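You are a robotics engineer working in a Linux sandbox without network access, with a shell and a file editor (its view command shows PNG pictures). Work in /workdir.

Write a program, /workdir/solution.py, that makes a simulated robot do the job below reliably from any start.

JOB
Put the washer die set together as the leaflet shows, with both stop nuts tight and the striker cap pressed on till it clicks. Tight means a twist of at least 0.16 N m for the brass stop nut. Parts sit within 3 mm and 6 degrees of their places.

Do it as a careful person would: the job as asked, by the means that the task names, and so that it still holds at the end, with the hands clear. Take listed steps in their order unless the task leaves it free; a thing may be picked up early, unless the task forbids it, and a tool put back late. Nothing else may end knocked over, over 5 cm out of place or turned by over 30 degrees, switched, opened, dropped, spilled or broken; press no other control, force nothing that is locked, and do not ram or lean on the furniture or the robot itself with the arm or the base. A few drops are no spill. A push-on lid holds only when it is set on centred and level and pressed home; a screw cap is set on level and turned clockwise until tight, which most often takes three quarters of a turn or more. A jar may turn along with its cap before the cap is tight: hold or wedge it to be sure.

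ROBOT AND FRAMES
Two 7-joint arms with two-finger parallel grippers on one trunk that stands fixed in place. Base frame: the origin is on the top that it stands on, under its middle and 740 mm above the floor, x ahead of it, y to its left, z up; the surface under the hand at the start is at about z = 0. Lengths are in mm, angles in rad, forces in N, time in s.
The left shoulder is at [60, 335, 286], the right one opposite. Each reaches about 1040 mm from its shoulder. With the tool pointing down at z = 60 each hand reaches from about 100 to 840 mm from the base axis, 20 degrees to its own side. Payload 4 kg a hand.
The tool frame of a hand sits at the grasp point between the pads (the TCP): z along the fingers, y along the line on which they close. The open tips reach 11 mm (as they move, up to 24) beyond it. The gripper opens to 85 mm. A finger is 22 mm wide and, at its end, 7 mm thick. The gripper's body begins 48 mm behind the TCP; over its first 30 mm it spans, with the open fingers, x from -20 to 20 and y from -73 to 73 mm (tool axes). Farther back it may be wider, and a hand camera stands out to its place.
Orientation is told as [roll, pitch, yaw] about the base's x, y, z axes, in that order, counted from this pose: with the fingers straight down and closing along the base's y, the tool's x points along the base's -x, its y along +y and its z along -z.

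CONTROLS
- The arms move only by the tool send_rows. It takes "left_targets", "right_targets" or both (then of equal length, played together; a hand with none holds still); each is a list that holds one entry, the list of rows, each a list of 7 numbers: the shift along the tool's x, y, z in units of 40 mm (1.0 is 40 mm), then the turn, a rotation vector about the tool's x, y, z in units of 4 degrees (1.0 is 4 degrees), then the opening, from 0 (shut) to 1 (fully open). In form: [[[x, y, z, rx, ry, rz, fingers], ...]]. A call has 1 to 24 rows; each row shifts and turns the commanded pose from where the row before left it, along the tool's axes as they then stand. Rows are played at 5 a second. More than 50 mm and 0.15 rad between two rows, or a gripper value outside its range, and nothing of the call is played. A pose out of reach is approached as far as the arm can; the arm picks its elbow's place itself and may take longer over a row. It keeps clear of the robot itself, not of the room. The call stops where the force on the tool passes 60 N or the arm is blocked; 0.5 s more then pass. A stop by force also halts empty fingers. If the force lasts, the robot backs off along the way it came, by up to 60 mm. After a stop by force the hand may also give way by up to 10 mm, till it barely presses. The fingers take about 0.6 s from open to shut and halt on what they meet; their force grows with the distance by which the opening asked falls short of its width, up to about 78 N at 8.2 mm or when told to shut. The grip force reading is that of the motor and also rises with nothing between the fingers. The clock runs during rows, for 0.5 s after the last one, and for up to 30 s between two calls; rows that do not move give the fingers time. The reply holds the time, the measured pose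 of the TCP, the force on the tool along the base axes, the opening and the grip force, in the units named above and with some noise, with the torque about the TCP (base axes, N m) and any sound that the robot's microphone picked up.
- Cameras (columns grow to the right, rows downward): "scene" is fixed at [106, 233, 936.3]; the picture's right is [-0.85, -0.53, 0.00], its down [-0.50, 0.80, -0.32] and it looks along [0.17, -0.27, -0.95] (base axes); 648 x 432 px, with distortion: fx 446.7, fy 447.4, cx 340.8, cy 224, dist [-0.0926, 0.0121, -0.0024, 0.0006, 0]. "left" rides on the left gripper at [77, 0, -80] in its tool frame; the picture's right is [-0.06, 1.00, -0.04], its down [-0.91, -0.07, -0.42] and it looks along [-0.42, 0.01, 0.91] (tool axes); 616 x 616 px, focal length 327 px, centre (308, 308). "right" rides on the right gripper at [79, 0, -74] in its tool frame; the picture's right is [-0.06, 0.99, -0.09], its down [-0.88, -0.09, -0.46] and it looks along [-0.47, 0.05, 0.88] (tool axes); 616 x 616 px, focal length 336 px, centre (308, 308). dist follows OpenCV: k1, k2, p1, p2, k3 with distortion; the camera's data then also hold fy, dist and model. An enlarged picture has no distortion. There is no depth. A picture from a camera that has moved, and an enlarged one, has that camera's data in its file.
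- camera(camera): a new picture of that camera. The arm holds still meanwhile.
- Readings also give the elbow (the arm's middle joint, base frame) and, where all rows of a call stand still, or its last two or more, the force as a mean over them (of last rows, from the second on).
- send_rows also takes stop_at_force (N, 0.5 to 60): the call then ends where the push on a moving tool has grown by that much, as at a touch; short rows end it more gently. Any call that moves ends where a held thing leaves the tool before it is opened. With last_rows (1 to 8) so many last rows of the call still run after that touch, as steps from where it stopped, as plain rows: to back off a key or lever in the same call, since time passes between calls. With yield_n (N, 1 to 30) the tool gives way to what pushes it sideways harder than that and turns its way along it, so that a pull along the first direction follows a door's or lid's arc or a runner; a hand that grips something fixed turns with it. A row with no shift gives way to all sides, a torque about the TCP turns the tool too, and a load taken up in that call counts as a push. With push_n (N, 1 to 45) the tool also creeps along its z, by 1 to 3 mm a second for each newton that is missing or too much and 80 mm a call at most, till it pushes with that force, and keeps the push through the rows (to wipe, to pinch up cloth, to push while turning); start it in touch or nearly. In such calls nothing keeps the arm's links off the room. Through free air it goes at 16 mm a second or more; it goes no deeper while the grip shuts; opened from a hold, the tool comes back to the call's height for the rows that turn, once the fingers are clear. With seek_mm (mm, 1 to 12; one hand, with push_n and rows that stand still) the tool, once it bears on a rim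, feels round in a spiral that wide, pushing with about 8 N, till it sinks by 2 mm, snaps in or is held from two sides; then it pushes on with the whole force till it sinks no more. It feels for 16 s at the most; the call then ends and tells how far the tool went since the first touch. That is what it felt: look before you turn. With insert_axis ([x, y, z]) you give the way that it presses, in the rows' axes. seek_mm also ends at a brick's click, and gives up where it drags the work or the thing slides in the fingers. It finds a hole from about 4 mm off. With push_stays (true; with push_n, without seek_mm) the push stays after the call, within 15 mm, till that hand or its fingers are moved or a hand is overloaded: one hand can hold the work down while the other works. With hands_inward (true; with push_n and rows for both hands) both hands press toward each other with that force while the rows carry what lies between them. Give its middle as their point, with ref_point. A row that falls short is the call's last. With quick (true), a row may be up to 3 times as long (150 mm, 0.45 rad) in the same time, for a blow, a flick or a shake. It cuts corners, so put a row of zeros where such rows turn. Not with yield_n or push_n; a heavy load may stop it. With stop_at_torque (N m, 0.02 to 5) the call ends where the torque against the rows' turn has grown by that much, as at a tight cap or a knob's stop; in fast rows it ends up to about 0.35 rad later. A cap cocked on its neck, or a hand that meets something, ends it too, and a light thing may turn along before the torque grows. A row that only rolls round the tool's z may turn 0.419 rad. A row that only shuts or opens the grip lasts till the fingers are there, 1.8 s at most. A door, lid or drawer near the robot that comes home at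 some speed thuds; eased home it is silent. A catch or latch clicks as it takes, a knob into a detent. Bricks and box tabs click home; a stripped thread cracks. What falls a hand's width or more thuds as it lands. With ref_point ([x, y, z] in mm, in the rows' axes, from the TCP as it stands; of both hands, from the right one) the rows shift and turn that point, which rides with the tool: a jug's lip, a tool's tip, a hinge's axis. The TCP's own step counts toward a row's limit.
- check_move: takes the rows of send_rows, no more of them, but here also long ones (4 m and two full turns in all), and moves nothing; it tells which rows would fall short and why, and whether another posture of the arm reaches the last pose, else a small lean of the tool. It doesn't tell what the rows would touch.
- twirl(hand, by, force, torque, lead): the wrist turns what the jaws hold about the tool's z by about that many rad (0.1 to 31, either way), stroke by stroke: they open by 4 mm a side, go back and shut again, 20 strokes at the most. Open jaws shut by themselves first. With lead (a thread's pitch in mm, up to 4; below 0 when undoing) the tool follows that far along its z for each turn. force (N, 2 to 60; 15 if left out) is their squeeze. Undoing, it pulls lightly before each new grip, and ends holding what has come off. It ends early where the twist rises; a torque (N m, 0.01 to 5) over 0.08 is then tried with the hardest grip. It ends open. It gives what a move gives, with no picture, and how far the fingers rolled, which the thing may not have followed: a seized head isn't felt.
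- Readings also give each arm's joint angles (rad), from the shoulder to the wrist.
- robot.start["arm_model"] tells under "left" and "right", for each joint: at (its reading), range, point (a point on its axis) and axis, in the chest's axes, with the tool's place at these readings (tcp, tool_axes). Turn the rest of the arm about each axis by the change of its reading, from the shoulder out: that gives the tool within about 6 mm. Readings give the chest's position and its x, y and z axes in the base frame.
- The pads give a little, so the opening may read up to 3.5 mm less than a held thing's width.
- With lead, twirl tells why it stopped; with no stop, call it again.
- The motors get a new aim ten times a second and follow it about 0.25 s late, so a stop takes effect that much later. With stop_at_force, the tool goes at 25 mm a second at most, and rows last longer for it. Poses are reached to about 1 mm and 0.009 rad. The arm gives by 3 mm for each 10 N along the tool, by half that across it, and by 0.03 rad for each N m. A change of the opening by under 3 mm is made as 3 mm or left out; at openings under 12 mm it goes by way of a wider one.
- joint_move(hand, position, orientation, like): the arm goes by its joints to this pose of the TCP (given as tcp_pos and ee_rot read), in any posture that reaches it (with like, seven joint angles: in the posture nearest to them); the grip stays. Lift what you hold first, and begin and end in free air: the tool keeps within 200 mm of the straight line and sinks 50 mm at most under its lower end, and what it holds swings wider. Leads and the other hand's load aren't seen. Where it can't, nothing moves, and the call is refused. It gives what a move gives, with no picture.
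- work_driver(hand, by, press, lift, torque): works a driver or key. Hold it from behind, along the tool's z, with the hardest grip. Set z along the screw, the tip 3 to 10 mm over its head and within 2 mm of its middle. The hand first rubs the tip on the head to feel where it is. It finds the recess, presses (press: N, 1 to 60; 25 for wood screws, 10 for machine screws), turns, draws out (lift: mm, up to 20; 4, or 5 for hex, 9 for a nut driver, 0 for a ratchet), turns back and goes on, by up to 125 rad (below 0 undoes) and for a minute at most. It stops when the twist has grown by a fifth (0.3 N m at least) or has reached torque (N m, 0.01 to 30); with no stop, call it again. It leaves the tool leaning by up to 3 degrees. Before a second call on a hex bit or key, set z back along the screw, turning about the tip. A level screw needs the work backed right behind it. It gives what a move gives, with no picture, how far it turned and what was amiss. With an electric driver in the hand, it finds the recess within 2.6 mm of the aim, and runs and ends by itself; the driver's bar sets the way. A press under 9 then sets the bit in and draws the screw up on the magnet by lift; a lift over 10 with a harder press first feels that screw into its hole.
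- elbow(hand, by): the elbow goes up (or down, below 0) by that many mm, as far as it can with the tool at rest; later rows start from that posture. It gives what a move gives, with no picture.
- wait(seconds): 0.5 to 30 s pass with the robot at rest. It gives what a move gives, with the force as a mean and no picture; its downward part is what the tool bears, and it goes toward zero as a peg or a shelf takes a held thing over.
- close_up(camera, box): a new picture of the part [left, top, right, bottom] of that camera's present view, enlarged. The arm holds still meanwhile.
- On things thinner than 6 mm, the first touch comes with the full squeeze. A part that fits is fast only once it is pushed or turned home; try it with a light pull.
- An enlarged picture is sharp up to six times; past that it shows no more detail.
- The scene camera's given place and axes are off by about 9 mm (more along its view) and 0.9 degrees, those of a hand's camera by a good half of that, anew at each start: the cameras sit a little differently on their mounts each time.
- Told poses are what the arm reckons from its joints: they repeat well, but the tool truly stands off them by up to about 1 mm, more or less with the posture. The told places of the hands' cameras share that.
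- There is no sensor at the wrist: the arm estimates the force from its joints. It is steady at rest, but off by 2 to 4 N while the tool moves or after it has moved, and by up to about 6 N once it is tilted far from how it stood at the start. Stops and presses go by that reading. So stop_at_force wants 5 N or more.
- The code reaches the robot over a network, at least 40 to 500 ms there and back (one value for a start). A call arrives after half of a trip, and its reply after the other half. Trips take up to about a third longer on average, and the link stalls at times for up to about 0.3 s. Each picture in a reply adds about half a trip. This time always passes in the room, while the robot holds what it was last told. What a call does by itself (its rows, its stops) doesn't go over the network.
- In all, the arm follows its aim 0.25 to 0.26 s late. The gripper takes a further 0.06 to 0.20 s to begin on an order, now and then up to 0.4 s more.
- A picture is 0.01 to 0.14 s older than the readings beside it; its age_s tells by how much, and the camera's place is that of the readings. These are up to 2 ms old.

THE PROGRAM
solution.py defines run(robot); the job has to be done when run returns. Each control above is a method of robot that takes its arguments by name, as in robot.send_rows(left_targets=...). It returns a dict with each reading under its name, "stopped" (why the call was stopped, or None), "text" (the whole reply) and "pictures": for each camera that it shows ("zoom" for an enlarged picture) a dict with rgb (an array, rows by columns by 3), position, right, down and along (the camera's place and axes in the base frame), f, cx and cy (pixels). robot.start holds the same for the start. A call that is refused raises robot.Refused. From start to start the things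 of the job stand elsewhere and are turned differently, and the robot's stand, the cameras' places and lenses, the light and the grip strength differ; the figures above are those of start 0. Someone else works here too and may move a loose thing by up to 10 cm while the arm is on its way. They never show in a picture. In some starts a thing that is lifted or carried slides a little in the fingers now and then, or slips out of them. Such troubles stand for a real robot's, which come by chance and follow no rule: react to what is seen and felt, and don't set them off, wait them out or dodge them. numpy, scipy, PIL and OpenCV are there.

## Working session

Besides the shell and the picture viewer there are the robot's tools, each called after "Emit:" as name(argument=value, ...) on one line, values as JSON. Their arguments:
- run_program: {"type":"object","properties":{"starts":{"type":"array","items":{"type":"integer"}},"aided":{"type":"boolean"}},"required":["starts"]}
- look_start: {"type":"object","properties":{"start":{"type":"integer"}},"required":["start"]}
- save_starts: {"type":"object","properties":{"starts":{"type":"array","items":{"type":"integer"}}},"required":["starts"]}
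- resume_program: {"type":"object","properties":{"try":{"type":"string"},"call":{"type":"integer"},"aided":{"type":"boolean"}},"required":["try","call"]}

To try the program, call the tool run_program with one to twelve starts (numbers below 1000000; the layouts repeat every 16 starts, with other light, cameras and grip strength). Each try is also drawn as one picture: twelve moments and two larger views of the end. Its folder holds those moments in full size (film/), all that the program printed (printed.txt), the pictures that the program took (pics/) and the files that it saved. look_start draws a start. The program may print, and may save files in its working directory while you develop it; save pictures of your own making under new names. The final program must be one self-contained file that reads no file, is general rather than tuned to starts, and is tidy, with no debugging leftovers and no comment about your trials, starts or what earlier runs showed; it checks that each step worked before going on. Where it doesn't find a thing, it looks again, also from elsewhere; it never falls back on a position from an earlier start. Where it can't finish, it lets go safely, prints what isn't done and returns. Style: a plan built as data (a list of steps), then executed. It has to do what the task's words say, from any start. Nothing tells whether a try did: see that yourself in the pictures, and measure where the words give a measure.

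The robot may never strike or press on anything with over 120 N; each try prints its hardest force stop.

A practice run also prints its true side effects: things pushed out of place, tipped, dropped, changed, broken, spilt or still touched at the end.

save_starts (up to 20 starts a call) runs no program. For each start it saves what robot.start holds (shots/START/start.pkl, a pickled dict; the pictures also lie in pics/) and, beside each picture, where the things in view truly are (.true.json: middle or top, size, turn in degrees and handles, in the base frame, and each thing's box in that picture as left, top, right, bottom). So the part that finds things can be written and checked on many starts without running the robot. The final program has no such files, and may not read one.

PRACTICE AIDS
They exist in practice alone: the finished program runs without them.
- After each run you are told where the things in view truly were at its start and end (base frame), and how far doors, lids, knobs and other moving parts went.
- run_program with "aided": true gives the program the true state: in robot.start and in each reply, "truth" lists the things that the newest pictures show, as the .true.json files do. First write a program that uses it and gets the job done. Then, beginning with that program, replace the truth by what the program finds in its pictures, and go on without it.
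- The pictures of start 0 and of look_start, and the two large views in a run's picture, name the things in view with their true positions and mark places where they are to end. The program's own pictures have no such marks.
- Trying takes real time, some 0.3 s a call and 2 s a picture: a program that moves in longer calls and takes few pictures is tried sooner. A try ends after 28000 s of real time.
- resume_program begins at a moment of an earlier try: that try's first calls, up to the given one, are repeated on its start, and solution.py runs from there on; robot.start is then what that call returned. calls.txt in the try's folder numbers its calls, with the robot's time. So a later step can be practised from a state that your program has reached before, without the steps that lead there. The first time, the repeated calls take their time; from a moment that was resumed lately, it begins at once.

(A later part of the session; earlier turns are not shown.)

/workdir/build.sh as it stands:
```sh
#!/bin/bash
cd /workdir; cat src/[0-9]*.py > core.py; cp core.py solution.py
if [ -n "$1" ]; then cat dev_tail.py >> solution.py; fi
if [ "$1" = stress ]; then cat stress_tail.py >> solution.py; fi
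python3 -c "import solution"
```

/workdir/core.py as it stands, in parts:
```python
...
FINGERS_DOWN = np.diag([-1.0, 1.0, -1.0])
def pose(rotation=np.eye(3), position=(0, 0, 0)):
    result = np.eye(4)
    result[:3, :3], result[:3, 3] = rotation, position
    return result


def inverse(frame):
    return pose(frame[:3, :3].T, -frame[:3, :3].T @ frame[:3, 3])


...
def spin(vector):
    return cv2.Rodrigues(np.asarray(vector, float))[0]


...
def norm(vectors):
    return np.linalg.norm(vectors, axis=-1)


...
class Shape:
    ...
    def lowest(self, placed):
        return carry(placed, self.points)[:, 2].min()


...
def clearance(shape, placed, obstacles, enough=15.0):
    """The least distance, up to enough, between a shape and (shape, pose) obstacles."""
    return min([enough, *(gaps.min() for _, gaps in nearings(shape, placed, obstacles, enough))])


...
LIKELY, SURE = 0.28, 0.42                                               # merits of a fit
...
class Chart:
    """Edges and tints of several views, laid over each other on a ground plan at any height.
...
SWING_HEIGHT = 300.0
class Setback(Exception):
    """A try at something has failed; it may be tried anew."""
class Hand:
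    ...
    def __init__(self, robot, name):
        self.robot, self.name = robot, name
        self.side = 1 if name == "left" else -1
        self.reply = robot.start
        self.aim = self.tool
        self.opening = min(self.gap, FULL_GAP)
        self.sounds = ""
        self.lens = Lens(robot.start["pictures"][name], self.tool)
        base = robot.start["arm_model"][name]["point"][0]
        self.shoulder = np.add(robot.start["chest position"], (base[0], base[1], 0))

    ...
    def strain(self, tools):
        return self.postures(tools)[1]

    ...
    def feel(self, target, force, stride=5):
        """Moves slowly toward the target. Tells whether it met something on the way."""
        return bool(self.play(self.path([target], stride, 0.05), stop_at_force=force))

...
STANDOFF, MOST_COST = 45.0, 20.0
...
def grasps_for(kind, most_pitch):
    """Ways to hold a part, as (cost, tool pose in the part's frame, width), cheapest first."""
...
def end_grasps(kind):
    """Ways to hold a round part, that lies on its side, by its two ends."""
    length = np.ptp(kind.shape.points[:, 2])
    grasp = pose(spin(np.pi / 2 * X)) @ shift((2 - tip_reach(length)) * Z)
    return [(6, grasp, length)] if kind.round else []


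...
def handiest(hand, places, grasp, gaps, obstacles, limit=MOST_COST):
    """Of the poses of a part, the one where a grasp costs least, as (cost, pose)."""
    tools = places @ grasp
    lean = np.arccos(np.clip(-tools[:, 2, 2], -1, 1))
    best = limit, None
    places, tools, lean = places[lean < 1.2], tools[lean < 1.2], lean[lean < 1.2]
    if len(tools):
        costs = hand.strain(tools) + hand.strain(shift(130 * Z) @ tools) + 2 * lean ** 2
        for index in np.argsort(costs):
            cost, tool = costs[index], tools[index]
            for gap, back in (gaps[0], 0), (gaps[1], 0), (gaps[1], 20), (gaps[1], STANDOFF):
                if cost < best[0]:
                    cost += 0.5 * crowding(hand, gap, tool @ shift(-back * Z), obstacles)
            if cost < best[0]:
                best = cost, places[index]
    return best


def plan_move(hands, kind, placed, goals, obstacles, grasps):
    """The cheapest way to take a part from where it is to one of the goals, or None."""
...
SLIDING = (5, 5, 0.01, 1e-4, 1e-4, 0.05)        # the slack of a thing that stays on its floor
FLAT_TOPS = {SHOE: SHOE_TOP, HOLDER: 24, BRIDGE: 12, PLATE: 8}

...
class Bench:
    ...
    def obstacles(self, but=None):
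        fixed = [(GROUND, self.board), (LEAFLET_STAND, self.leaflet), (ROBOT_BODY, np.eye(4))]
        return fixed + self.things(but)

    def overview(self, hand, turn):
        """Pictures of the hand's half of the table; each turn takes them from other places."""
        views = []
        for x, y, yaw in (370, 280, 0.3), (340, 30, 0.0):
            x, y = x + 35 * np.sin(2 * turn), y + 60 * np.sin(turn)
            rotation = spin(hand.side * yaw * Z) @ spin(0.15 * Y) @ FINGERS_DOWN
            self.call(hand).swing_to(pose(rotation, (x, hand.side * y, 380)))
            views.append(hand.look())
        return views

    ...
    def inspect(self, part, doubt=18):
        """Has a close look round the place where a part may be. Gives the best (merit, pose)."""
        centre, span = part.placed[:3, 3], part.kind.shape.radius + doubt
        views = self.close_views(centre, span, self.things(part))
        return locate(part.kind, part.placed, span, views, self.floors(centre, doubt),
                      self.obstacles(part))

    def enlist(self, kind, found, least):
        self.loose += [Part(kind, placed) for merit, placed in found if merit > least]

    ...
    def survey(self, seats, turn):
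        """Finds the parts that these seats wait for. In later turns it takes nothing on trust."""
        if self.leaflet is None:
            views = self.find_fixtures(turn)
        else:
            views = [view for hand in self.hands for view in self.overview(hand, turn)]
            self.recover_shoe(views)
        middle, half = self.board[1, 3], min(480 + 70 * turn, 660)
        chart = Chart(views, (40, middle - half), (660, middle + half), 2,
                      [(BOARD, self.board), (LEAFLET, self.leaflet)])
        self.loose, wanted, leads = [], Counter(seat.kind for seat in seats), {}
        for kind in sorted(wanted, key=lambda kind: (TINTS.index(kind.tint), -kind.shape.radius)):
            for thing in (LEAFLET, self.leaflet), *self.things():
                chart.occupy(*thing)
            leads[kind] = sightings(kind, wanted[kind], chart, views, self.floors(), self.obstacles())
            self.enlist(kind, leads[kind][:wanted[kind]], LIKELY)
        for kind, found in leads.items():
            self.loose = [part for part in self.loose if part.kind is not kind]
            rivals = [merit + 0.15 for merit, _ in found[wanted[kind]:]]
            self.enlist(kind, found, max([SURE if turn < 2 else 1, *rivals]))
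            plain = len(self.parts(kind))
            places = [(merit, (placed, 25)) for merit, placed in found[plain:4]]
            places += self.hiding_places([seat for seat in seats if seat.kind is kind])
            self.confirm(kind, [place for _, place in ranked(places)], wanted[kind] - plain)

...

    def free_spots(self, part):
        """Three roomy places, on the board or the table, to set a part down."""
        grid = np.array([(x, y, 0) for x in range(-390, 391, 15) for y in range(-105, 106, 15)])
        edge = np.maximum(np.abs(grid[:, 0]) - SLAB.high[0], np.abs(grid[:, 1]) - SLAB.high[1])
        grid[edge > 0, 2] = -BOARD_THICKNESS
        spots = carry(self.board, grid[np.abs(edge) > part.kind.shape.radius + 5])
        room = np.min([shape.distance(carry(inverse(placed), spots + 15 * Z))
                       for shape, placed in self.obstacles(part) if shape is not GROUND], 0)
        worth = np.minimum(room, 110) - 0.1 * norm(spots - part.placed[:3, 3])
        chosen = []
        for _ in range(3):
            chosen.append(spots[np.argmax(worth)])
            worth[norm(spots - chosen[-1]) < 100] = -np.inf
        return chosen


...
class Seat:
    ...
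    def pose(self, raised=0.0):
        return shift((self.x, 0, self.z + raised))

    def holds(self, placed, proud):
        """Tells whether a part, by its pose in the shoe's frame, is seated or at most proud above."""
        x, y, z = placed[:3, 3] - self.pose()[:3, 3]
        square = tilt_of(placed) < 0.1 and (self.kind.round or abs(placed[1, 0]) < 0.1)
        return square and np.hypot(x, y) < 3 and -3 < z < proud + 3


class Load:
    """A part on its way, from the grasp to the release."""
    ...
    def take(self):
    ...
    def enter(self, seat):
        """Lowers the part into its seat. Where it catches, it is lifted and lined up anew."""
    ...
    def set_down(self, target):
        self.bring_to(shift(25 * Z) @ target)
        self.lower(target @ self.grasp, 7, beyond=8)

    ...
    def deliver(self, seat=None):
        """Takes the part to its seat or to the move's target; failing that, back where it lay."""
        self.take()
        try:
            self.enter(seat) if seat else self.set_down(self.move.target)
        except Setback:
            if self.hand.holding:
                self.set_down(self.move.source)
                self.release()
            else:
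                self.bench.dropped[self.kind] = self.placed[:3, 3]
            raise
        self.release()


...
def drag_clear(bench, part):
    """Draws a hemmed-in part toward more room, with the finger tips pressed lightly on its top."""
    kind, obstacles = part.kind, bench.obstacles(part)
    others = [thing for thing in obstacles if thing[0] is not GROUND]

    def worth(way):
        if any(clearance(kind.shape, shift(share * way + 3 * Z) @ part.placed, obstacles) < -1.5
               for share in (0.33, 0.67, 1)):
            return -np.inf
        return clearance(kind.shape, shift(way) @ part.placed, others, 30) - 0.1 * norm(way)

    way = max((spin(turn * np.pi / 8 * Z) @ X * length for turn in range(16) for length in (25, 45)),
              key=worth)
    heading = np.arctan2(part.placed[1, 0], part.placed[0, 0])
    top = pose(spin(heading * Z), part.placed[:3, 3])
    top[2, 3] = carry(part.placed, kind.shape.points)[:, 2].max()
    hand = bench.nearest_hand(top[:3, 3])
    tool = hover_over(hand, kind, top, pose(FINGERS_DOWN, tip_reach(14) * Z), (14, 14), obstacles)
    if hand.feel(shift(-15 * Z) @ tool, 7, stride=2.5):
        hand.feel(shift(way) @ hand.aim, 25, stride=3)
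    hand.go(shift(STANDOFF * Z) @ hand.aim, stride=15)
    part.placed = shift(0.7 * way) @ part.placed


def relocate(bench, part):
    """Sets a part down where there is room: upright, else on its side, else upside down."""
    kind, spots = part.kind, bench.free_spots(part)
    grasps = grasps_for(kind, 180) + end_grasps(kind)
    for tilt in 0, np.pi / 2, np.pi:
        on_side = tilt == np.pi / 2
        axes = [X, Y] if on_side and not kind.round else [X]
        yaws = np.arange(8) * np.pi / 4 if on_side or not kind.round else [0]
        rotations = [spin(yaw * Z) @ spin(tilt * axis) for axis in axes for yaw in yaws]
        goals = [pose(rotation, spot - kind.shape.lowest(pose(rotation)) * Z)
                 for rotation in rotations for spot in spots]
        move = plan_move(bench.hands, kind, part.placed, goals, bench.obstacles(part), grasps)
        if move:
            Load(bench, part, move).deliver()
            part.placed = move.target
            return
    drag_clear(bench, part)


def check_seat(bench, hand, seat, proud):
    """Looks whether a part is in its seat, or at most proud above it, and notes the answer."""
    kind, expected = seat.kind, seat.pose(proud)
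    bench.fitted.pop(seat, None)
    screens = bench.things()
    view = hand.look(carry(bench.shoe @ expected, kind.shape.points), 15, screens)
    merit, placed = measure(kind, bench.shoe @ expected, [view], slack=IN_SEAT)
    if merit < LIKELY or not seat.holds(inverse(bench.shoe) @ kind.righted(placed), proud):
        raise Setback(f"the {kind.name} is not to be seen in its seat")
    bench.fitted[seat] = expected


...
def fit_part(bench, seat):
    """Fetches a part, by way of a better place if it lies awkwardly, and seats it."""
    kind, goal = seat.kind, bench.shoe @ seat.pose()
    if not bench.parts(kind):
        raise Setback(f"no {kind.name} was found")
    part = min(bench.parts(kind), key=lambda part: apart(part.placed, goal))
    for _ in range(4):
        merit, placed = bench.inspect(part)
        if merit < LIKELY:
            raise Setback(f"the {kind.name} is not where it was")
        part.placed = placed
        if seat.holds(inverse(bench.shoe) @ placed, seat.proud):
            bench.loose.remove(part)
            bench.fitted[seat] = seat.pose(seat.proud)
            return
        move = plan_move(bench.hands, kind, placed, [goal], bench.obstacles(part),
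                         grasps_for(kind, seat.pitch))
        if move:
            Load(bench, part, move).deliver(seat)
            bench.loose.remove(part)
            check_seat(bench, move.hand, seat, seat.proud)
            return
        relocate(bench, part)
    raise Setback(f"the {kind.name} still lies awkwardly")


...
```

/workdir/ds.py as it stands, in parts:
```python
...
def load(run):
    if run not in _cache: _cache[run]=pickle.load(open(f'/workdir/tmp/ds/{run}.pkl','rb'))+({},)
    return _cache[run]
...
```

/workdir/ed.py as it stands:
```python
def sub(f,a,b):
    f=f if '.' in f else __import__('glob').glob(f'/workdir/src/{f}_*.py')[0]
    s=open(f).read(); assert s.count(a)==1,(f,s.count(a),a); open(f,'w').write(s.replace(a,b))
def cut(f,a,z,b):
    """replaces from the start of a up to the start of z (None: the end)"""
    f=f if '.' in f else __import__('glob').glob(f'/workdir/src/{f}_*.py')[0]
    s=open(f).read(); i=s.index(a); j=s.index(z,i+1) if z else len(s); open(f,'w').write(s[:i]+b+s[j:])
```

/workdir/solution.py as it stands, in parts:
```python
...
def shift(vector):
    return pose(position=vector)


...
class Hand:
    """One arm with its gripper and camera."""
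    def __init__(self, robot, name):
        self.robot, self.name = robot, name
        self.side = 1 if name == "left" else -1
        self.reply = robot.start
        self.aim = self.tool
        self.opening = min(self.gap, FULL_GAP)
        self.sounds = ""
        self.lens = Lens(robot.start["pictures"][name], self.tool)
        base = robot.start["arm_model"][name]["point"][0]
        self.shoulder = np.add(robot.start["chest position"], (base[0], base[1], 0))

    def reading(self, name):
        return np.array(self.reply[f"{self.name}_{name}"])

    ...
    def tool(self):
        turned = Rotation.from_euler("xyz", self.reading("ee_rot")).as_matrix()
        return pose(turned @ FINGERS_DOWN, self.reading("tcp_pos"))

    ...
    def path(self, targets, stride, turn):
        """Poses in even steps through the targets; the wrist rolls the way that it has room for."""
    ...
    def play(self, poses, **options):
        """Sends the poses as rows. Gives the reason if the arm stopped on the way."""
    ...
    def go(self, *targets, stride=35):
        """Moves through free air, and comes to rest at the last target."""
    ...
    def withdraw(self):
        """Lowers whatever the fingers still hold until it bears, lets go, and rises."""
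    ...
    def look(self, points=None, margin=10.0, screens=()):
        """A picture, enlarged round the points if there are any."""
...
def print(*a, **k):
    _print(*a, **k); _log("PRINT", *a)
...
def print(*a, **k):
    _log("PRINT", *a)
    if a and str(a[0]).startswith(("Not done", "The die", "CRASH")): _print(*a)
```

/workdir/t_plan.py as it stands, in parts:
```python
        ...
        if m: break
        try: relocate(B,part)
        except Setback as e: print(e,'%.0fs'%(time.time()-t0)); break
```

View /workdir/tmp/a.jpg

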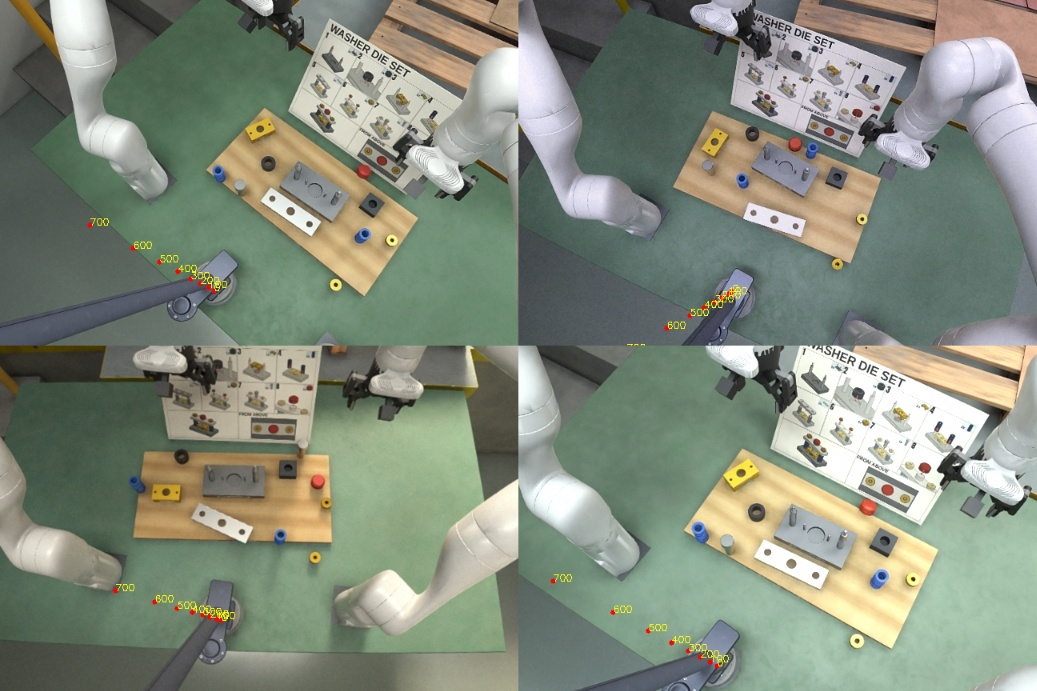

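```bash
cd /workdir; grep -n -B8 -A3 "drag_clear" runs/018_start39/log.txt | head -40 | cut -c1-260; echo; grep -n -B8 -A1 "drag_clear" runs/018_start37/log.txt | head -14 | cut -c1-260; grep survey runs/018_start37/log.txt | tail -1
```

```text
126-[331 1226s] survey cap[ 409 -155   20] nut[230 106  17] nut[ 226 -166    9] plate[293  65  17] punch[233 183  43] cpu 30.9
127-[335 1236s] inspect punch plate merit 0.74 [293.9  65.6  15.8] t0.0 y-94.9 from [293.9  65.9  17.1] cpu 8.7
128-[335 1236s] plan_move punch plate none cpu 1.1
129-[335 1236s] plan_move punch plate none cpu 3.7
130-[335 1236s] plan_move punch plate none cpu 3.9
131-[335 1236s] plan_move punch plate none cpu 3.8
132-[338 1270s]    send_rows left {'stop_at_force': 7} pos [293.5  65.9  48.8] F [1.2, 0.6, 1.3] gap 13.5 | stopped in row 21 (left hand): the force on the tool changed by as much as was asked; the commanded pose now lies on the row's line, as far along as the
133-[339 1272s]    send_rows left {'stop_at_force': 25} pos [283.9  42.9  48.7] F [2.2, -1.9, 0.1] gap 13.5 | None | 
134:[340 1274s] drag_clear [287.2  49.4  15.8] t0.0 y-94.9 cpu 0.3
135-[345 1284s] inspect punch plate merit 0.67 [294.6  65.8  15.8] t0.0 y-94.8 from [287.2  49.4  15.8] cpu 8.2
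136-[345 1284s] plan_move punch plate none cpu 1.0
137-[345 1284s] plan_move punch plate none cpu 3.5
138-[345 1284s] plan_move punch plate none cpu 3.3
139-[345 1284s] plan_move punch plate none cpu 3.6
140-[349 1317s]    send_rows left {'stop_at_force': 7} pos [294.9  66.   48.6] F [1.5, -0.4, 1.9] gap 13.5 | stopped in row 21 (left hand): the force on the tool changed by as much as was asked; the commanded pose now lies on the row's line, as far along as th
141-[350 1319s]    send_rows left {'stop_at_force': 25} pos [285.6  42.9  48.6] F [1.4, -1.0, -0.1] gap 13.5 | None | 
142:[351 1321s] drag_clear [287.9  49.6  15.8] t0.0 y-94.8 cpu 0.2
143-[356 1330s] inspect punch plate merit 0.77 [294.2  65.6  15.5] t0.0 y-94.8 from [287.9  49.6  15.8] cpu 7.3
144-[356 1330s] plan_move punch plate none cpu 0.9
145-[356 1330s] plan_move punch plate none cpu 3.1
146-[356 1330s] plan_move punch plate none cpu 3.1
147-[356 1330s] plan_move punch plate none cpu 3.2
148-[359 1361s]    send_rows left {'stop_at_force': 7} pos [294.   66.   48.8] F [0.8, -0.6, 0.8] gap 13.5 | stopped in row 20 (left hand): the force on the tool changed by as much as was asked; the commanded pose now lies on the row's line, as far along as th
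149-[360 1363s]    send_rows left {'stop_at_force': 25} pos [285.   42.6  48.6] F [-1.5, 0.4, 1.5] gap 13.5 | None | 
150:[361 1365s] drag_clear [287.5  49.4  15.5] t0.0 y-94.8 cpu 0.2
151-[366 1375s] inspect punch plate merit 0.70 [294.3  65.5  15.9] t0.0 y85.2 from [287.5  49.4  15.5] cpu 7.7
152-[366 1375s] plan_move punch plate none cpu 0.9
153-[366 1375s] plan_move punch plate none cpu 3.1
154-[366 1375s] plan_move punch plate none cpu 3.1
155-[366 1375s] plan_move punch plate none cpu 3.1
156-[369 1405s]    send_rows left {'stop_at_force': 7} pos [294.2  65.7  48.7] F [0.4, 0.1, -0.8] gap 13.5 | stopped in row 20 (left hand): the force on the tool changed by as much as was asked; the commanded pose now lies on the row's line, as far along as th
157-[370 1407s]    send_rows left {'stop_at_force': 25} pos [285.4  42.6  48.8] F [-1.4, -0.7, 0.8] gap 13.5 | None | 
158:[371 1409s] drag_clear [287.6  49.3  15.9] t0.0 y85.2 cpu 0.2
159-[371 1409s] PRINT slide the punch plate on the posts: the punch plate still lies awkwardly
160-[383 1435s]   fit#66 ranked GROUP q0.55 [378.   58.7   7.7] t0.0 y-94.3 moved [-0.3 -0.1  0. ]
161-[383 1435s]   fit#67 ranked GROUP q0.55 [378.   58.7   7.7] t0.0 y-94.3 moved [-0.3 -0.1  0. ]
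--
171-[406 1514s] survey cap[ 409 -155   19] nut[230 105  18] nut[ 226 -166    9] plate[294  65  15] punch[233 183  44] cpu 38.6
172-[410 1524s] inspect punch plate merit 0.61 [294.2  65.7  16.5] t0.0 y85.1 from [294.2  65.5  15.8] cpu 6.9
173-[410 1524s] plan_move punch plate none cpu 0.9

111-[267 730s]   sightings blanking punch ['0.27 [466 -67]', '0.10 [116 306]', '0.05 [82  9]', '0.05 [115 349]', '0.04 [618 327]']
112-[271 758s] inspect blanking punch merit 0.65 [467.1 -66.5  44. ] t0.0 y97.2 from [466.3 -67.5  44.8] cpu 3.7
113-[271 758s] survey cap[ 375 -182   20] nut[439 -88  13] nut[ 296 -273    8] punch[467 -66  43] cpu 28.0
114-[275 766s] inspect stop nut merit 0.58 [440.3 -88.9  16.5] t180.0 y87.3 from [439.4 -88.7  13. ] cpu 2.9
115-[275 766s] plan_move stop nut none cpu 0.1
116-[275 766s] plan_move stop nut none cpu 6.6
117-[275 766s] plan_move stop nut none cpu 6.8
118-[275 766s] plan_move stop nut none cpu 6.2
119:[275 766s] SETBACK in drag_clear the fingers cannot get at the stop nut
120-[275 766s] PRINT set the first stop nut on its stud: the fingers cannot get at the stop nut
--
128-[299 851s] inspect stop nut merit 0.61 [ 296.5 -273.4    9.1] t46.6 y-12.9 from [ 296.2 -272.6   10.3] cpu 2.4
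129-[303 860s] inspect blanking punch merit 0.69 [466.6 -66.8  44.2] t0.0 y94.7 from [465.7 -67.1  45.7] cpu 3.3
130-[303 860s] survey cap[ 375 -182   19] nut[439 -88  16] nut[ 296 -273    9] punch[466 -66  44] cpu 33.7
[463 1365s] survey cap[ 375 -182   19] nut[440 -88  16] nut[ 296 -272   10] punch[466 -66  43] cpu 27.8
```

```bash
cd /workdir && sed -n 336,341p runs/018_start39/calls.txt | cut -c1-160; ./build.sh && cat >> solution.py <<'E'
def run(robot):
    hand=Hand(robot,"left"); hand.opening=14
    print(hand.tool[:3,3])
    way=np.array([-30,3,0.])
    r=hand.play([hand.aim]*4+hand.path([shift(way)@hand.aim],3,.1),push_n=15)
    print(r,hand.tool[:3,3],hand.reading("ft_force"),hand.reply["time_s"])
    hand.go(shift(45*Z)@hand.aim,stride=15)
    hand.withdraw(); hand.look()
E
sed -i 's/self.lens = Lens(robot.start\["pictures"\]\[name\], self.tool)/self.lens = Lens(robot.camera(camera=name)["pictures"][name], self.tool)/' solution.py; python3 -c "import solution"
```

```text
336 1263.0 s joint_move
337 1265.1 s send_rows
338 1269.8 s send_rows
339 1272.3 s send_rows
340 1273.9 s send_rows
341 1275.7 s send_rows
```

Emit:
resume_program(try="018_start39", call=338)

```text
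start 39: the program ran to its end; ended at 1281 s after 7 calls; force stops 0; side effects: none; picture: runs/019_start39/film.png
truly, at the start (base frame, mm): die shoe middle [378.0, 58.0, 67.0], turned -94.0 degrees; die ring middle [425.0, 212.0, 20.0], turned 121.0 degrees; yellow stripper bridge middle [316.0, 213.0, 21.0], turned 72.0 degrees; blue die spring middle [313.0, 302.0, 39.0], turned -150.0 degrees; blue die spring middle [374.0, -83.0, 39.0], turned -106.0 degrees; punch plate middle [240.0, 28.0, 17.0], turned -140.0 degrees; blanking punch middle [233.0, 183.0, 45.0], turned 167.0 degrees; red striker cap middle [410.0, -157.0, 20.0], turned -6.0 degrees; brass stop nut middle [231.0, 106.0, 18.0], turned -102.0 degrees; brass stop nut middle [227.0, -167.0, 9.0], turned -15.0 degrees; washer die set leaflet middle [596.0, 86.0, 129.0], turned -85.0 degrees; washer die set kit board middle [353.0, 51.0, 15.0], turned -85.0 degrees
truly, at the end (base frame, mm): die shoe middle [378.0, 58.0, 67.0], turned -94.0 degrees; die ring middle [378.0, 59.0, 34.0], turned 1.0 degrees; yellow stripper bridge middle [378.0, 59.0, 45.0], turned 85.0 degrees; blue die spring middle [383.0, 118.0, 63.0], turned 161.0 degrees; blue die spring middle [374.0, -1.0, 63.0], turned -119.0 degrees; punch plate middle [270.0, 66.0, 17.0], turned -95.0 degrees; blanking punch middle [233.0, 184.0, 45.0], turned 167.0 degrees; red striker cap middle [410.0, -156.0, 20.0], turned -6.0 degrees; brass stop nut middle [231.0, 106.0, 18.0], turned -102.0 degrees; brass stop nut middle [227.0, -167.0, 9.0], turned -15.0 degrees; washer die set kit board middle [353.0, 51.0, 15.0], turned -85.0 degrees; washer die set leaflet middle [596.0, 86.0, 129.0], turned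 -85.0 degrees
[293.4  65.8  48.9]
None [267.1  66.   48.2] [ 6.4  0.1 12.9] 1273.7
```

```bash
cd /workdir && cat > tmp/e1.py <<'E'
import sys; sys.path.insert(0,'/workdir')
from ed import *
sub('7','''        hand.feel(shift(way) @ hand.aim, 25, stride=3)
''','''        hand.play([hand.aim] * 4 + hand.path([shift(way) @ hand.aim], 3, 0.1), push_n=15)
''')
sub('7','with the finger tips pressed lightly on its top.','with the finger tips pressed on its top.')
cut('7','def relocate(','def check_seat','''def plan_aside(bench, part):
    """A move to where there is room, or None: upright, else on its side, else upside down."""
    kind, spots = part.kind, bench.free_spots(part)
    grasps = grasps_for(kind, 180) + end_grasps(kind)
    for tilt in 0, np.pi / 2, np.pi:
        on_side = tilt == np.pi / 2
        axes = [X, Y] if on_side and not kind.round else [X]
        yaws = np.arange(8) * np.pi / 4 if on_side or not kind.round else [0]
        rotations = [spin(yaw * Z) @ spin(tilt * axis) for axis in axes for yaw in yaws]
        goals = [pose(rotation, spot - kind.shape.lowest(pose(rotation)) * Z)
                 for rotation in rotations for spot in spots]
        move = plan_move(bench.hands, kind, part.placed, goals, bench.obstacles(part), grasps)
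        if move:
            return move
    return None


def make_room(bench, part):
    """Sets an awkward part aside; failing that, a neighbour; failing that, drags the part."""
    for one in part, *bench.neighbours(part):
        if one is not part:
            bench.refresh(one)
        move = plan_aside(bench, one)
        if move:
            Load(bench, one, move).deliver()
            one.placed = move.target
            return
    drag_clear(bench, part)


''')
sub('7','''        merit, placed = bench.inspect(part)
        if merit < LIKELY:
            raise Setback(f"the {kind.name} is not where it was")
        part.placed = placed
        if seat.holds(inverse(bench.shoe) @ placed, seat.proud):''','''        bench.refresh(part)
        if seat.holds(inverse(bench.shoe) @ part.placed, seat.proud):''')
sub('7','''plan_move(bench.hands, kind, placed, [goal]''','''plan_move(bench.hands, kind, part.placed, [goal]''')
sub('7','''        relocate(bench, part)
''','''        make_room(bench, part)
''')
sub('6','''    def enlist(self''','''    def refresh(self, part):
        """Measures a loose part anew."""
        merit, placed = self.inspect(part)
        if merit < LIKELY:
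            raise Setback(f"the {part.kind.name} is not where it was")
        part.placed = placed

    def enlist(self''')
sub('6','''    def free_spots(self''','''    def neighbours(self, part):
        """The other loose parts that lie close to one, the closest first."""
        rooms = {other: clearance(part.kind.shape, part.placed, [(other.kind.shape, other.placed)], 35)
                 for other in self.loose if other is not part}
        return sorted((other for other in rooms if rooms[other] < 35), key=rooms.get)

    def free_spots(self''')
sub('5','''        costs = hand.strain(tools) + hand.strain(shift(130 * Z) @ tools) + 2 * lean ** 2
''','''        aloft = tools @ shift(-STANDOFF * Z)
        aloft[:, 2, 3] = SWING_HEIGHT
        costs = 1.5 * hand.strain(tools) + 0.5 * hand.strain(aloft) + 2 * lean ** 2
        for mishap in hand.mishaps:
            costs += 6 * (norm((tools - mishap)[:, :3] * (50, 50, 50, 1)).max(1) < 20)
''')
sub('4','''        self.sounds = ""
''','''        self.sounds = ""
        self.mishaps = []       # tool poses at which taking or leaving a part went wrong
''')
sub('7','''        self.take()
        try:
            self.enter(seat) if seat else self.set_down(self.move.target)
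        except Setback:
            if self.hand.holding:
                self.set_down(self.move.source)
''','''        hand, move = self.hand, self.move
        try:
            self.take()
        except Setback:
            hand.mishaps.append(move.source @ move.grasp)
            raise
        try:
            self.enter(seat) if seat else self.set_down(move.target)
        except Setback:
            if hand.holding:
                hand.mishaps.append(move.target @ move.grasp)
                self.set_down(move.source)
''')
E
python3 - < tmp/e1.py && ./build.sh && sed -i 's/relocate(B,part)/make_room(B,part)/' t_plan.py && time python3 t_plan.py
```

```text
0 punch plate t0 None 0.7s
DRAG 6s
7 die spring t90 None 0.8s
    reloc right c6.2 o18 w59 z-0.0 p90 lean15 yaw5 at [217  -9  28] -> lean0 yaw-90 at [249 208  40]
7 die spring t90 left c5.0 o18 w29 z31.0 p60 lean30 yaw-0 at [280 208  37] -> lean60 yaw-109 at [387 132  93] 0.7s
7 blanking punch t86 None 0.5s
    reloc left c6.3 o13 w72 z-0.0 p90 lean4 yaw176 at [315  44  35] -> lean0 yaw-180 at [ 293 -133   37]
7 blanking punch t90 right c6.2 o18 w30 z44.4 p30 lean60 yaw-90 at [ 293 -178   32] -> lean30 yaw-19 at [370  62 133] 0.2s
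7 stop nut t90 None 0.1s
    reloc right c6.2 o18 w18 z-0.0 p90 lean15 yaw-175 at [218  -9  32] -> lean0 yaw-180 at [235 192  45]
7 stop nut t90 left c6.1 o18 w30 z18.4 p30 lean60 yaw-90 at [235 174  31] -> lean30 yaw-139 at [388 124 136] 0.2s
7 stop nut t90 None 0.3s
    reloc right c3.5 o18 w30 z7.0 p90 lean0 yaw-175 at [210 -10  28] -> lean0 yaw-90 at [235 185  39]
7 stop nut t90 left c6.1 o18 w30 z18.4 p30 lean60 yaw-90 at [235 174  31] -> lean30 yaw-139 at [388 124 136] 0.1s
7 blanking punch t180 None 0.2s
    reloc right c6.9 o18 w30 z12.0 p120 lean60 yaw-55 at [ 338 -162   32] -> lean30 yaw135 at [ 431 -248   26]
7 blanking punch t90 None 0.3s
    reloc right c4.2 o18 w30 z15.3 p105 lean15 yaw135 at [ 428 -245   27] -> lean15 yaw180 at [ 424 -256   27]
7 blanking punch t90 None 0.4s
    reloc left c7.6 o18 w30 z43.0 p60 lean30 yaw-0 at [ 396 -256   26] -> lean60 yaw75 at [ 443 -242   75]
7 blanking punch t0 right c1.0 o18 w30 z45.5 p0 lean0 yaw90 at [ 439 -256   78] -> lean0 yaw-94 at [378  59 134] 0.0s
7 punch plate t0 None 0.3s
DRAG 4s
0 striker cap t21 right c1.4 o18 w39 z8.3 p15 lean6 yaw6 at [499 -77  26] -> lean15 yaw173 at [359 -19 139] 0.2s
11 blanking punch t82 None 0.3s
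    reloc right c3.3 o18 w30 z33.0 p90 lean8 yaw-2 at [ 550 -145   28] -> lean0 yaw-135 at [421 104  35]
11 blanking punch t90 None 0.4s
    reloc left c6.4 o18 w30 z43.0 p60 lean30 yaw-135 at [414  97  33] -> lean60 yaw-105 at [448 142  82]
11 blanking punch t0 left c1.0 o18 w30 z45.5 p0 lean0 yaw-105 at [445 128  85] -> lean0 yaw-3 at [394 -64 129] 0.0s
6 punch plate t24 left c4.3 o18 w48 z20.1 p15 lean28 yaw-170 at [225 310  31] -> lean15 yaw90 at [361  60 119] 0.2s
13 die spring t90 left c5.1 o18 w29 z31.6 p45 lean45 yaw-6 at [140 245  20] -> lean45 yaw-111 at [371  51  91] 0.7s
7 stop nut t180 None 0.1s
    reloc right c7.3 o18 w30 z-15.0 p120 lean60 yaw-45 at [ 310 -110   32] -> lean30 yaw135 at [ 434 -253   25]
7 stop nut t90 None 0.2s
    reloc right c4.0 o18 w30 z-5.7 p105 lean15 yaw-45 at [ 427 -247   27] -> lean15 yaw-45 at [ 479 -332   27]
7 stop nut t90 right c6.5 o18 w30 z18.4 p30 lean60 yaw135 at [ 462 -315   19] -> lean30 yaw131 at [387 113 136] 0.1s
7 stripper bridge t180 None 0.2s
    reloc right c10.2 o9 w76 z-8.5 p120 lean60 yaw-90 at [ 300 -106   29] -> lean30 yaw135 at [ 431 -278   25]
7 stripper bridge t90 None 0.3s
    reloc right c7.7 o9 w76 z8.5 p60 lean30 yaw-45 at [ 420 -266   25] -> lean60 yaw-45 at [ 315 -166   29]
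7 stripper bridge t0 right c1.9 o18 w44 z20.7 p15 lean15 yaw-135 at [ 313 -159   41] -> lean15 yaw-94 at [378  63  65] 0.1s
7 die ring t90 None 0.7s
    reloc right c5.6 o18 w39 z17.0 p60 lean33 yaw-90 at [296 -83  42] -> lean60 yaw-75 at [ 426 -256   24]
7 die ring t0 right c1.7 o18 w39 z23.1 p0 lean0 yaw-60 at [ 423 -243   31] -> lean0 yaw-124 at [378  59  57] 0.8s
7 striker cap t180 None 0.1s
    reloc right c6.9 o18 w39 z-18.5 p120 lean60 yaw-45 at [ 309 -109   38] -> lean30 yaw135 at [ 436 -256   29]
7 striker cap t90 right c6.2 o18 w39 z7.6 p30 lean60 yaw135 at [ 418 -237   24] -> lean30 yaw131 at [383  53 135] 0.2s
real	1m18.831s
user	1m18.793s
sys	0m0.112s
```

```bash
cd /workdir && grep -h "plan_move punch plate\|drag_clear\|inspect punch plate" runs/014_start16/log.txt runs/018_start32/log.txt runs/010_start0/log.txt | head -24 | cut -c1-200
```

```text
[157 440s] inspect punch plate merit 0.69 [268.6 -12.1  19.6] t0.0 y98.8 from [268.  -12.1  19.3] cpu 4.7
[157 440s] plan_move punch plate right cost 5.3 open 53 grasp z16.3 pitch 0; tool [268.6 -12.1  35.9] t180.0 y98.8 -> [355.5 -19.4 119.6] t180.0 y98.3 cpu 0.6
[154 403s] inspect punch plate merit 0.66 [268.4 -11.8  19.2] t0.0 y98.8 from [268.1 -11.5  19.2] cpu 8.0
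[154 403s] plan_move punch plate right cost 5.4 open 53 grasp z16.3 pitch 0; tool [268.4 -11.8  35.5] t180.0 y98.8 -> [355.3 -19.7 119.5] t180.0 y98.3 cpu 0.7
[132 310s] inspect punch plate merit 0.63 [267.3 -11.6  19.2] t0.0 y98.9 from [267.2 -11.5  19.8] cpu 5.1
[132 310s] plan_move punch plate none cpu 0.6
[132 310s] plan_move punch plate none cpu 1.7
[132 310s] plan_move punch plate none cpu 1.6
[132 310s] plan_move punch plate none cpu 1.5
[148 366s] inspect punch plate merit 0.58 [267.5 -11.8  19.6] t0.0 y-81.2 from [267.7 -11.6  19.5] cpu 5.3
[148 366s] plan_move punch plate none cpu 0.5
[148 366s] plan_move punch plate none cpu 1.8
[148 366s] plan_move punch plate none cpu 1.7
[148 366s] plan_move punch plate none cpu 1.7
[176 442s] inspect punch plate merit 0.56 [267.5 -11.4  19.6] t0.0 y98.9 from [267.7 -11.4  19.7] cpu 5.0
[186 476s] inspect punch plate merit 0.62 [267.4 -11.5  19.6] t0.0 y98.9 from [267.5 -11.4  19.6] cpu 5.0
[186 476s] plan_move punch plate none cpu 0.5
[186 476s] plan_move punch plate none cpu 1.6
[186 476s] plan_move punch plate none cpu 1.6
[186 476s] plan_move punch plate none cpu 1.6
[214 553s] inspect punch plate merit 0.62 [267.3 -11.8  19.3] t0.0 y98.8 from [267.3 -11.6  20. ] cpu 4.9
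[224 586s] inspect punch plate merit 0.67 [267.5 -11.5  19.2] t0.0 y98.9 from [267.3 -11.8  19.3] cpu 5.2
[224 586s] plan_move punch plate none cpu 0.5
[224 586s] plan_move punch plate none cpu 1.6
```

```bash
cd /workdir && cat > tmp/v35.py <<'E'
import pickle,numpy as np,cv2
st,L=pickle.load(open('runs/018_start35/rec.pkl','rb'))
P=[(i,k['camera'],r['pictures'][k['camera']]) for i,(n,k,r) in enumerate(L) if n=='camera'][-8:]
ims=[]
for i,c,p in P:
    im=cv2.imdecode(p['rgb'],1)[:,:,::-1].copy(); R=np.array([p['right'],p['down'],p['along']])
    q=R@(np.array([-29,-101,5])-p['position']); u=q[:2]/q[2]*p['f']+(p['cx'],p['cy'])
    cv2.circle(im,tuple(np.int32(u)),18,(0,0,255),2); ims.append(cv2.resize(im,(300,300)))
cv2.imwrite('tmp/a.jpg',np.vstack([np.hstack(ims[:4]),np.hstack(ims[4:])]))
E
python3 - < tmp/v35.py
```

```text
(no output)
```

View /workdir/tmp/a.jpg

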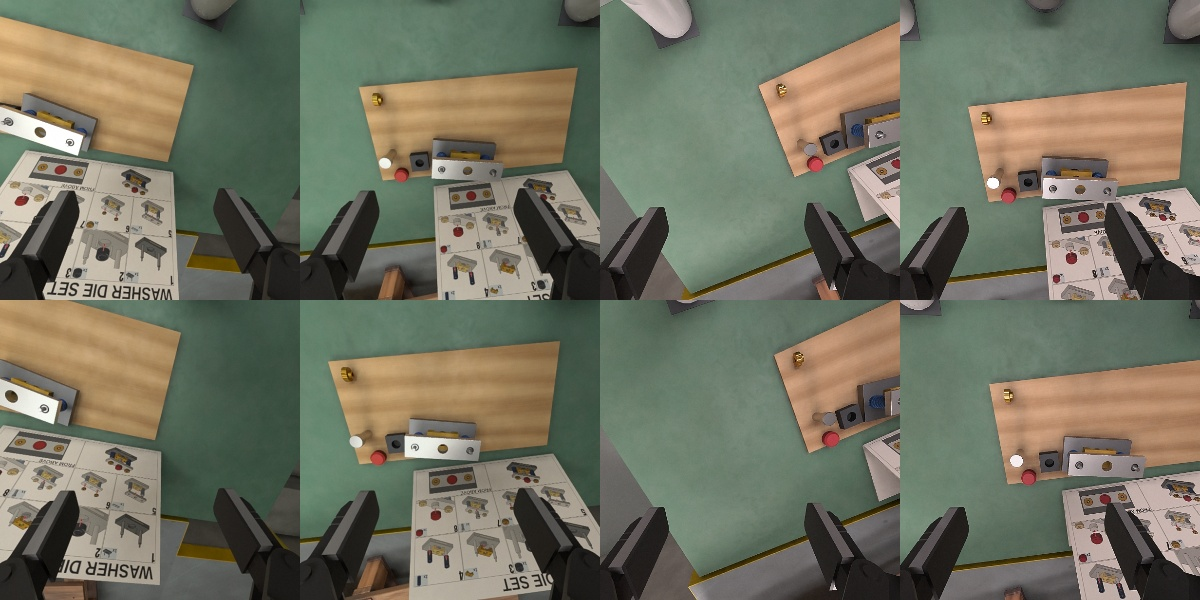

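```bash
cd /workdir && cat > tmp/e2.py <<'E'
import sys; sys.path.insert(0,'/workdir')
from ed import *
sub('6','''        views = []
        for x, y, yaw in (370, 280, 0.3), (340, 30, 0.0):
            x, y = x + 35 * np.sin(2 * turn), y + 60 * np.sin(turn)
            rotation = spin(hand.side * yaw * Z) @ spin(0.15 * Y) @ FINGERS_DOWN
''','''        views = []
        back, pitch = (80, 0.3) if turn in REAR_TURNS else (0, 0.15)
        for x, y, yaw in (370, 280, 0.3), (340, 30, 0.0):
            x, y = x + 35 * np.sin(2 * turn) - back, y + 60 * np.sin(turn)
            rotation = spin(hand.side * yaw * Z) @ spin(pitch * Y) @ FINGERS_DOWN
''')
sub('6','''        chart = Chart(views, (40, middle - half), (660''','''        rear = -100 if turn in REAR_TURNS else 40
        chart = Chart(views, (rear, middle - half), (660''')
sub('6','''FLAT_TOPS = {''','''REAR_TURNS = (3, 6)                             # the searches that also look between the arms
FLAT_TOPS = {''')
E
python3 - < tmp/e2.py && ./build.sh && cat src/2_vision.py && awk 'length>100{print FILENAME": "FNR": "length}' src/*.py
```

```text
# ---------------------------------------------------------------- measuring in pictures

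def told_pose(picture):
    axes = np.column_stack([picture[key] for key in ("right", "down", "along")])
    return pose(spin(spin_of(axes)), picture["position"])


class Lens:
    """A hand's camera: its told place on the tool, and the correction that calibration finds."""

    def __init__(self, picture, tool):
        self.mount = inverse(tool) @ told_pose(picture)
        self.correction = np.eye(4)
        self.focal, self.size = picture["f"], np.array(picture["rgb"].shape[1::-1])
        self.centre = np.array([picture["cx"], picture["cy"]])
        self.shapes = {}

    def hand_shapes(self, gap):
        key = round(gap), tuple(np.round((self.mount @ self.correction)[:3, 3]))
        if key not in self.shapes:
            self.shapes[key] = hand_shapes(*key)
        return self.shapes[key]


class View:
    """A picture. Its camera stands at the told place, corrected by the lens's calibration.

    screens are the (shape, pose) things that may hide what is looked for.
    """

    def __init__(self, picture, lens, gap, screens=()):
        self.told = told_pose(picture)
        self.lens, self.gap, self.screens = lens, gap, screens
        self.tool = self.told @ inverse(lens.mount)
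        self.focal = picture["f"]
        self.centre = np.array([picture["cx"], picture["cy"]]) - 0.5
        self.image = cv2.GaussianBlur(np.float32(picture["rgb"]), (0, 0), 0.7)
        self.size = np.array(self.image.shape[1::-1])
        self.grain = max(1.0, np.median(norm(np.diff(self.image[::4], axis=1))))
        self.blind = self.fingers()

    @property
    def frame(self):
        return self.told @ self.lens.correction

    def pixels(self, local):
        """Where points, given in the camera's frame, lie in the picture."""
        return self.centre + self.focal * local[..., :2] / np.maximum(local[..., 2:], 1)

    def project(self, points):
        return self.pixels(carry(inverse(self.frame), points))

    def fingers(self):
        """A mask of the pixels that the gripper covers."""
        mask = np.zeros(self.image.shape[:2], np.uint8)
        ends, rest = self.lens.hand_shapes(self.gap)
        for body in ends.solids + rest.solids:
            if isinstance(body, Box) and body.high[2] > -55:
                corners = np.array(list(itertools.product(*zip(body.low, body.high))))
                outline = cv2.convexHull(np.int32(self.project(carry(self.tool, corners))))
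                cv2.fillConvexPoly(mask, outline, 1)
        margin = 2 * int(self.focal / 180) + 1
        return cv2.dilate(mask, np.ones((margin, margin), np.uint8))

    def unexplained(self, things):
        """A mask of the pixels that lie off the edges of (shape, pose) things."""
        mask = np.ones(self.image.shape[:2], np.uint8)
        for shape, placed in things:
            points, tangents = edges_in(self, shape, placed)
            dashes = np.stack([self.project(carry(placed, points + 4 * side * tangents))
                               for side in SIDES], 1)
            cv2.polylines(mask, np.int32(np.round(dashes)), False, 0, int(self.focal / 120) + 1)
        return mask

    def shows(self, pixels):
        inside = np.all((pixels > 3) & (pixels < self.size - 4), axis=-1)
        column, row = np.clip(pixels, 0, self.size - 1).astype(int).T
        return inside & (self.blind[row, column] == 0)

    def colours(self, pixels):
        return cv2.remap(self.image, np.float32(pixels), None, cv2.INTER_LINEAR,
                         borderMode=cv2.BORDER_REPLICATE)

    def trace(self, placed, points, tangents, everywhere=False):
        """Edge samples of a thing at a pose: camera-frame points, pixels and pixel normals."""
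        relative = inverse(self.frame) @ placed
        local = carry(relative, points)
        pixels = self.pixels(local)
        along = unit(self.pixels(local + 0.1 * tangents @ relative[:3, :3].T) - pixels)
        keep = self.shows(pixels) & (local[:, 2] > 20) | everywhere
        return local[keep], pixels[keep], along[keep, ::-1] * (-1, 1)

    def nearest_edges(self, pixels, normals, reach):
        """Offsets along the normals to the picture's edges within about reach, and their worth."""
        steps = np.arange(-int(2.5 * reach) - 3, int(2.5 * reach) + 4)
        line = pixels[:, None] + normals[:, None] * steps[:, None]
        aside = normals[:, None, ::-1] * (-1.5, 1.5)
        left, middle, right = (self.colours(line + side * aside) for side in (-1, 0, 1))
        mean = (left + middle + right) / 3
        across = norm(mean[:, 2:] - mean[:, :-2]) / 2
        lengthwise = norm(left - right)[:, 2:-2] / 3
        before, slope, after = across[:, :-2], across[:, 1:-1], across[:, 2:]
        peak = (slope >= before) & (slope > after)
        bend = np.minimum(before - 2 * slope + after, -1e-6)
        offsets = steps[2:-2] + peak * (before - after) / (2 * bend)
        worth = peak * slope ** 2 / (slope ** 2 + (2 * self.grain) ** 2 + (2 * lengthwise) ** 2)
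        worth = worth ** 2 * np.exp(-0.5 * (offsets / reach) ** 2)
        share = worth ** 2 * np.sqrt(slope) + 1e-12
        return (share * offsets).sum(1) / share.sum(1), worth.max(1)

    def misfit(self, placed, edges, reach, everywhere=False):
        """Weighted equations that tie a small camera-frame motion of a thing to its edges.

        Also gives how much of the edges is matched, and how much is in view. A match counts in
        full only where edges of all bearings take part in it.
        """
        local, pixels, normals = self.trace(placed, *edges, everywhere)
        if len(local) < 3:
            return np.zeros((0, 6)), np.zeros(0), np.zeros(2)
        scale = self.focal / np.median(local[:, 2])
        reach = max(reach * scale, 0.7)
        offsets, worth = self.nearest_edges(pixels, normals, reach)
        inward = -(normals * local[:, :2]).sum(1) / local[:, 2]
        slide = np.c_[normals, inward] * self.focal / local[:, 2:]
        weight = np.sqrt(worth) / (reach + 0.5)
        length = 1 / np.maximum(1 - cdist(pixels, pixels) / (2.5 * scale), 0).sum(1)
        matched = (normals.T * length * worth) @ normals + 0.1 * np.eye(2)
        shown = (normals.T * length) @ normals + 0.3 * np.eye(2)
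        share = min(length @ worth / length.sum(), 2.6 / np.trace(np.linalg.solve(matched, shown)))
        return (np.c_[slide, np.cross(local, slide)] * weight[:, None], offsets * weight,
                np.array([share, 1]) * length.sum())


def adjoint(frame):
    """Takes a small motion (shift, turn) in a frame's own axes to its parent's axes."""
    rotation = frame[:3, :3]
    return np.block([[rotation, np.cross(frame[:3, 3], rotation.T).T],
                     [np.zeros((3, 3)), rotation]])


def nudge(motion):
    return pose(spin(motion[3:]), motion[:3])


def edges_in(view, shape, placed):
    eye = view.frame[:3, 3]
    points, tangents = shape.edges(carry(inverse(placed), eye))
    seen = unhidden(carry(placed, points), eye, view.screens) if view.screens else slice(None)
    return points[seen], tangents[seen]


def fit(shape, guess, views, reaches=(3, 2, 1.2, 0.7, 0.4, 0.25), slack=(20, 0.5)):
    """Moves a shape from a guessed pose onto its edges. Gives the pose and the share that fits.

    slack is how far the guess may be off in shift and in turn, or in each of their six parts.
    """
    placed, prior = guess, np.diag(np.repeat(slack, 6 // len(slack)) ** -2.0)
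    for reach in reaches:
        edges = [edges_in(view, shape, placed) for view in views]
        for _ in range(3):
            back = inverse(placed) @ guess
            matrix, vector = prior.copy(), prior @ np.r_[back[:3, 3], spin_of(back[:3, :3])]
            lengths = np.zeros(2)
            for view, seen in zip(views, edges):
                rows, offsets, length = view.misfit(placed, seen, reach)
                rows = rows @ adjoint(inverse(view.frame) @ placed)
                matrix += rows.T @ rows
                vector += rows.T @ offsets
                lengths += length
            placed = placed @ nudge(np.linalg.solve(matrix, vector))
    return placed, lengths[0] / max(lengths[1], 25)


def calibrate(lens, views, things, reaches):
    """Corrects a lens so that its views agree on the finger pads and on level things.

    things are (shape, guessed pose) pairs; gives their fitted poses.
    """
    poses = [placed for _, placed in things]
    prior = np.r_[5, 5, 5, 0.01, 0.01, 0.01, np.tile([20, 20, 20, 1e-5, 1e-5, 0.1], len(things))]
    for reach in reaches:
        edges = [[edges_in(view, shape, placed) for (shape, _), placed in zip(things, poses)]
                 for view in views]
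        for _ in range(4):
            back = inverse(lens.correction)
            matrix, vector = np.diag(prior ** -2.0), np.zeros(len(prior))
            vector[:6] = np.r_[back[:3, 3], spin_of(back[:3, :3])] / prior[:6] ** 2
            for view, seen in zip(views, edges):
                rows, offsets, _ = view.misfit(view.tool, pad_outline(view.gap), min(reach, 1), True)
                matrix[:6, :6] += rows.T @ rows
                vector[:6] -= rows.T @ offsets
                for index, placed in enumerate(poses):
                    rows, offsets, _ = view.misfit(placed, seen[index], reach)
                    rows = np.c_[-rows, rows @ adjoint(inverse(view.frame) @ placed)]
                    columns = np.r_[0:6, 6 * index + 6:6 * index + 12]
                    matrix[np.ix_(columns, columns)] += rows.T @ rows
                    vector[columns] += rows.T @ offsets
            motions = np.linalg.solve(matrix, vector).reshape(-1, 6)
            lens.correction = lens.correction @ nudge(motions[0])
            poses = [placed @ nudge(motion) for placed, motion in zip(poses, motions[1:])]
    for view in views:
        view.blind = view.fingers()
    return poses


def find_pads(lens, views):
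    """Corrects a lens roughly, by the shift that lays the pads' outline on edges in all views."""
    moves = np.array(list(itertools.product(np.arange(-12, 13, 1.0), repeat=3)))
    score = 0
    for view in views:
        local, _, normals = view.trace(view.tool, *pad_outline(view.gap), everywhere=True)
        pixels = view.pixels(local - moves[:, None])
        one, other = (view.colours(pixels + 2 * side * normals).sum(-1) for side in SIDES)
        score += np.minimum(np.abs(one - other) / (one + other + 30), 0.4).mean(1)
    lens.correction = lens.correction @ shift(moves[np.argmax(score)])
    for view in views:
        view.blind = view.fingers()
src/1_geometry.py: 211: 101
src/1_geometry.py: 214: 101
src/1_geometry.py: 277: 101
src/1_geometry.py: 286: 103
src/1_geometry.py: 306: 101
src/1_geometry.py: 352: 101
src/2_vision.py: 191: 101
src/3_search.py: 37: 101
src/3_search.py: 70: 102
src/3_search.py: 73: 102
src/3_search.py: 79: 101
src/3_search.py: 97: 102
src/3_search.py: 127: 101
src/3_search.py: 165: 103
src/3_search.py: 179: 105
src/3_search.py: 183: 101
src/3_search.py: 189: 101
src/3_search.py: 209: 102
src/4_arm.py: 142: 102
src/4_arm.py: 162: 101
src/6_bench.py: 161: 102
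src/6_bench.py: 184: 102
src/6_bench.py: 211: 103
src/7_job.py: 24: 102
src/7_job.py: 186: 101
```

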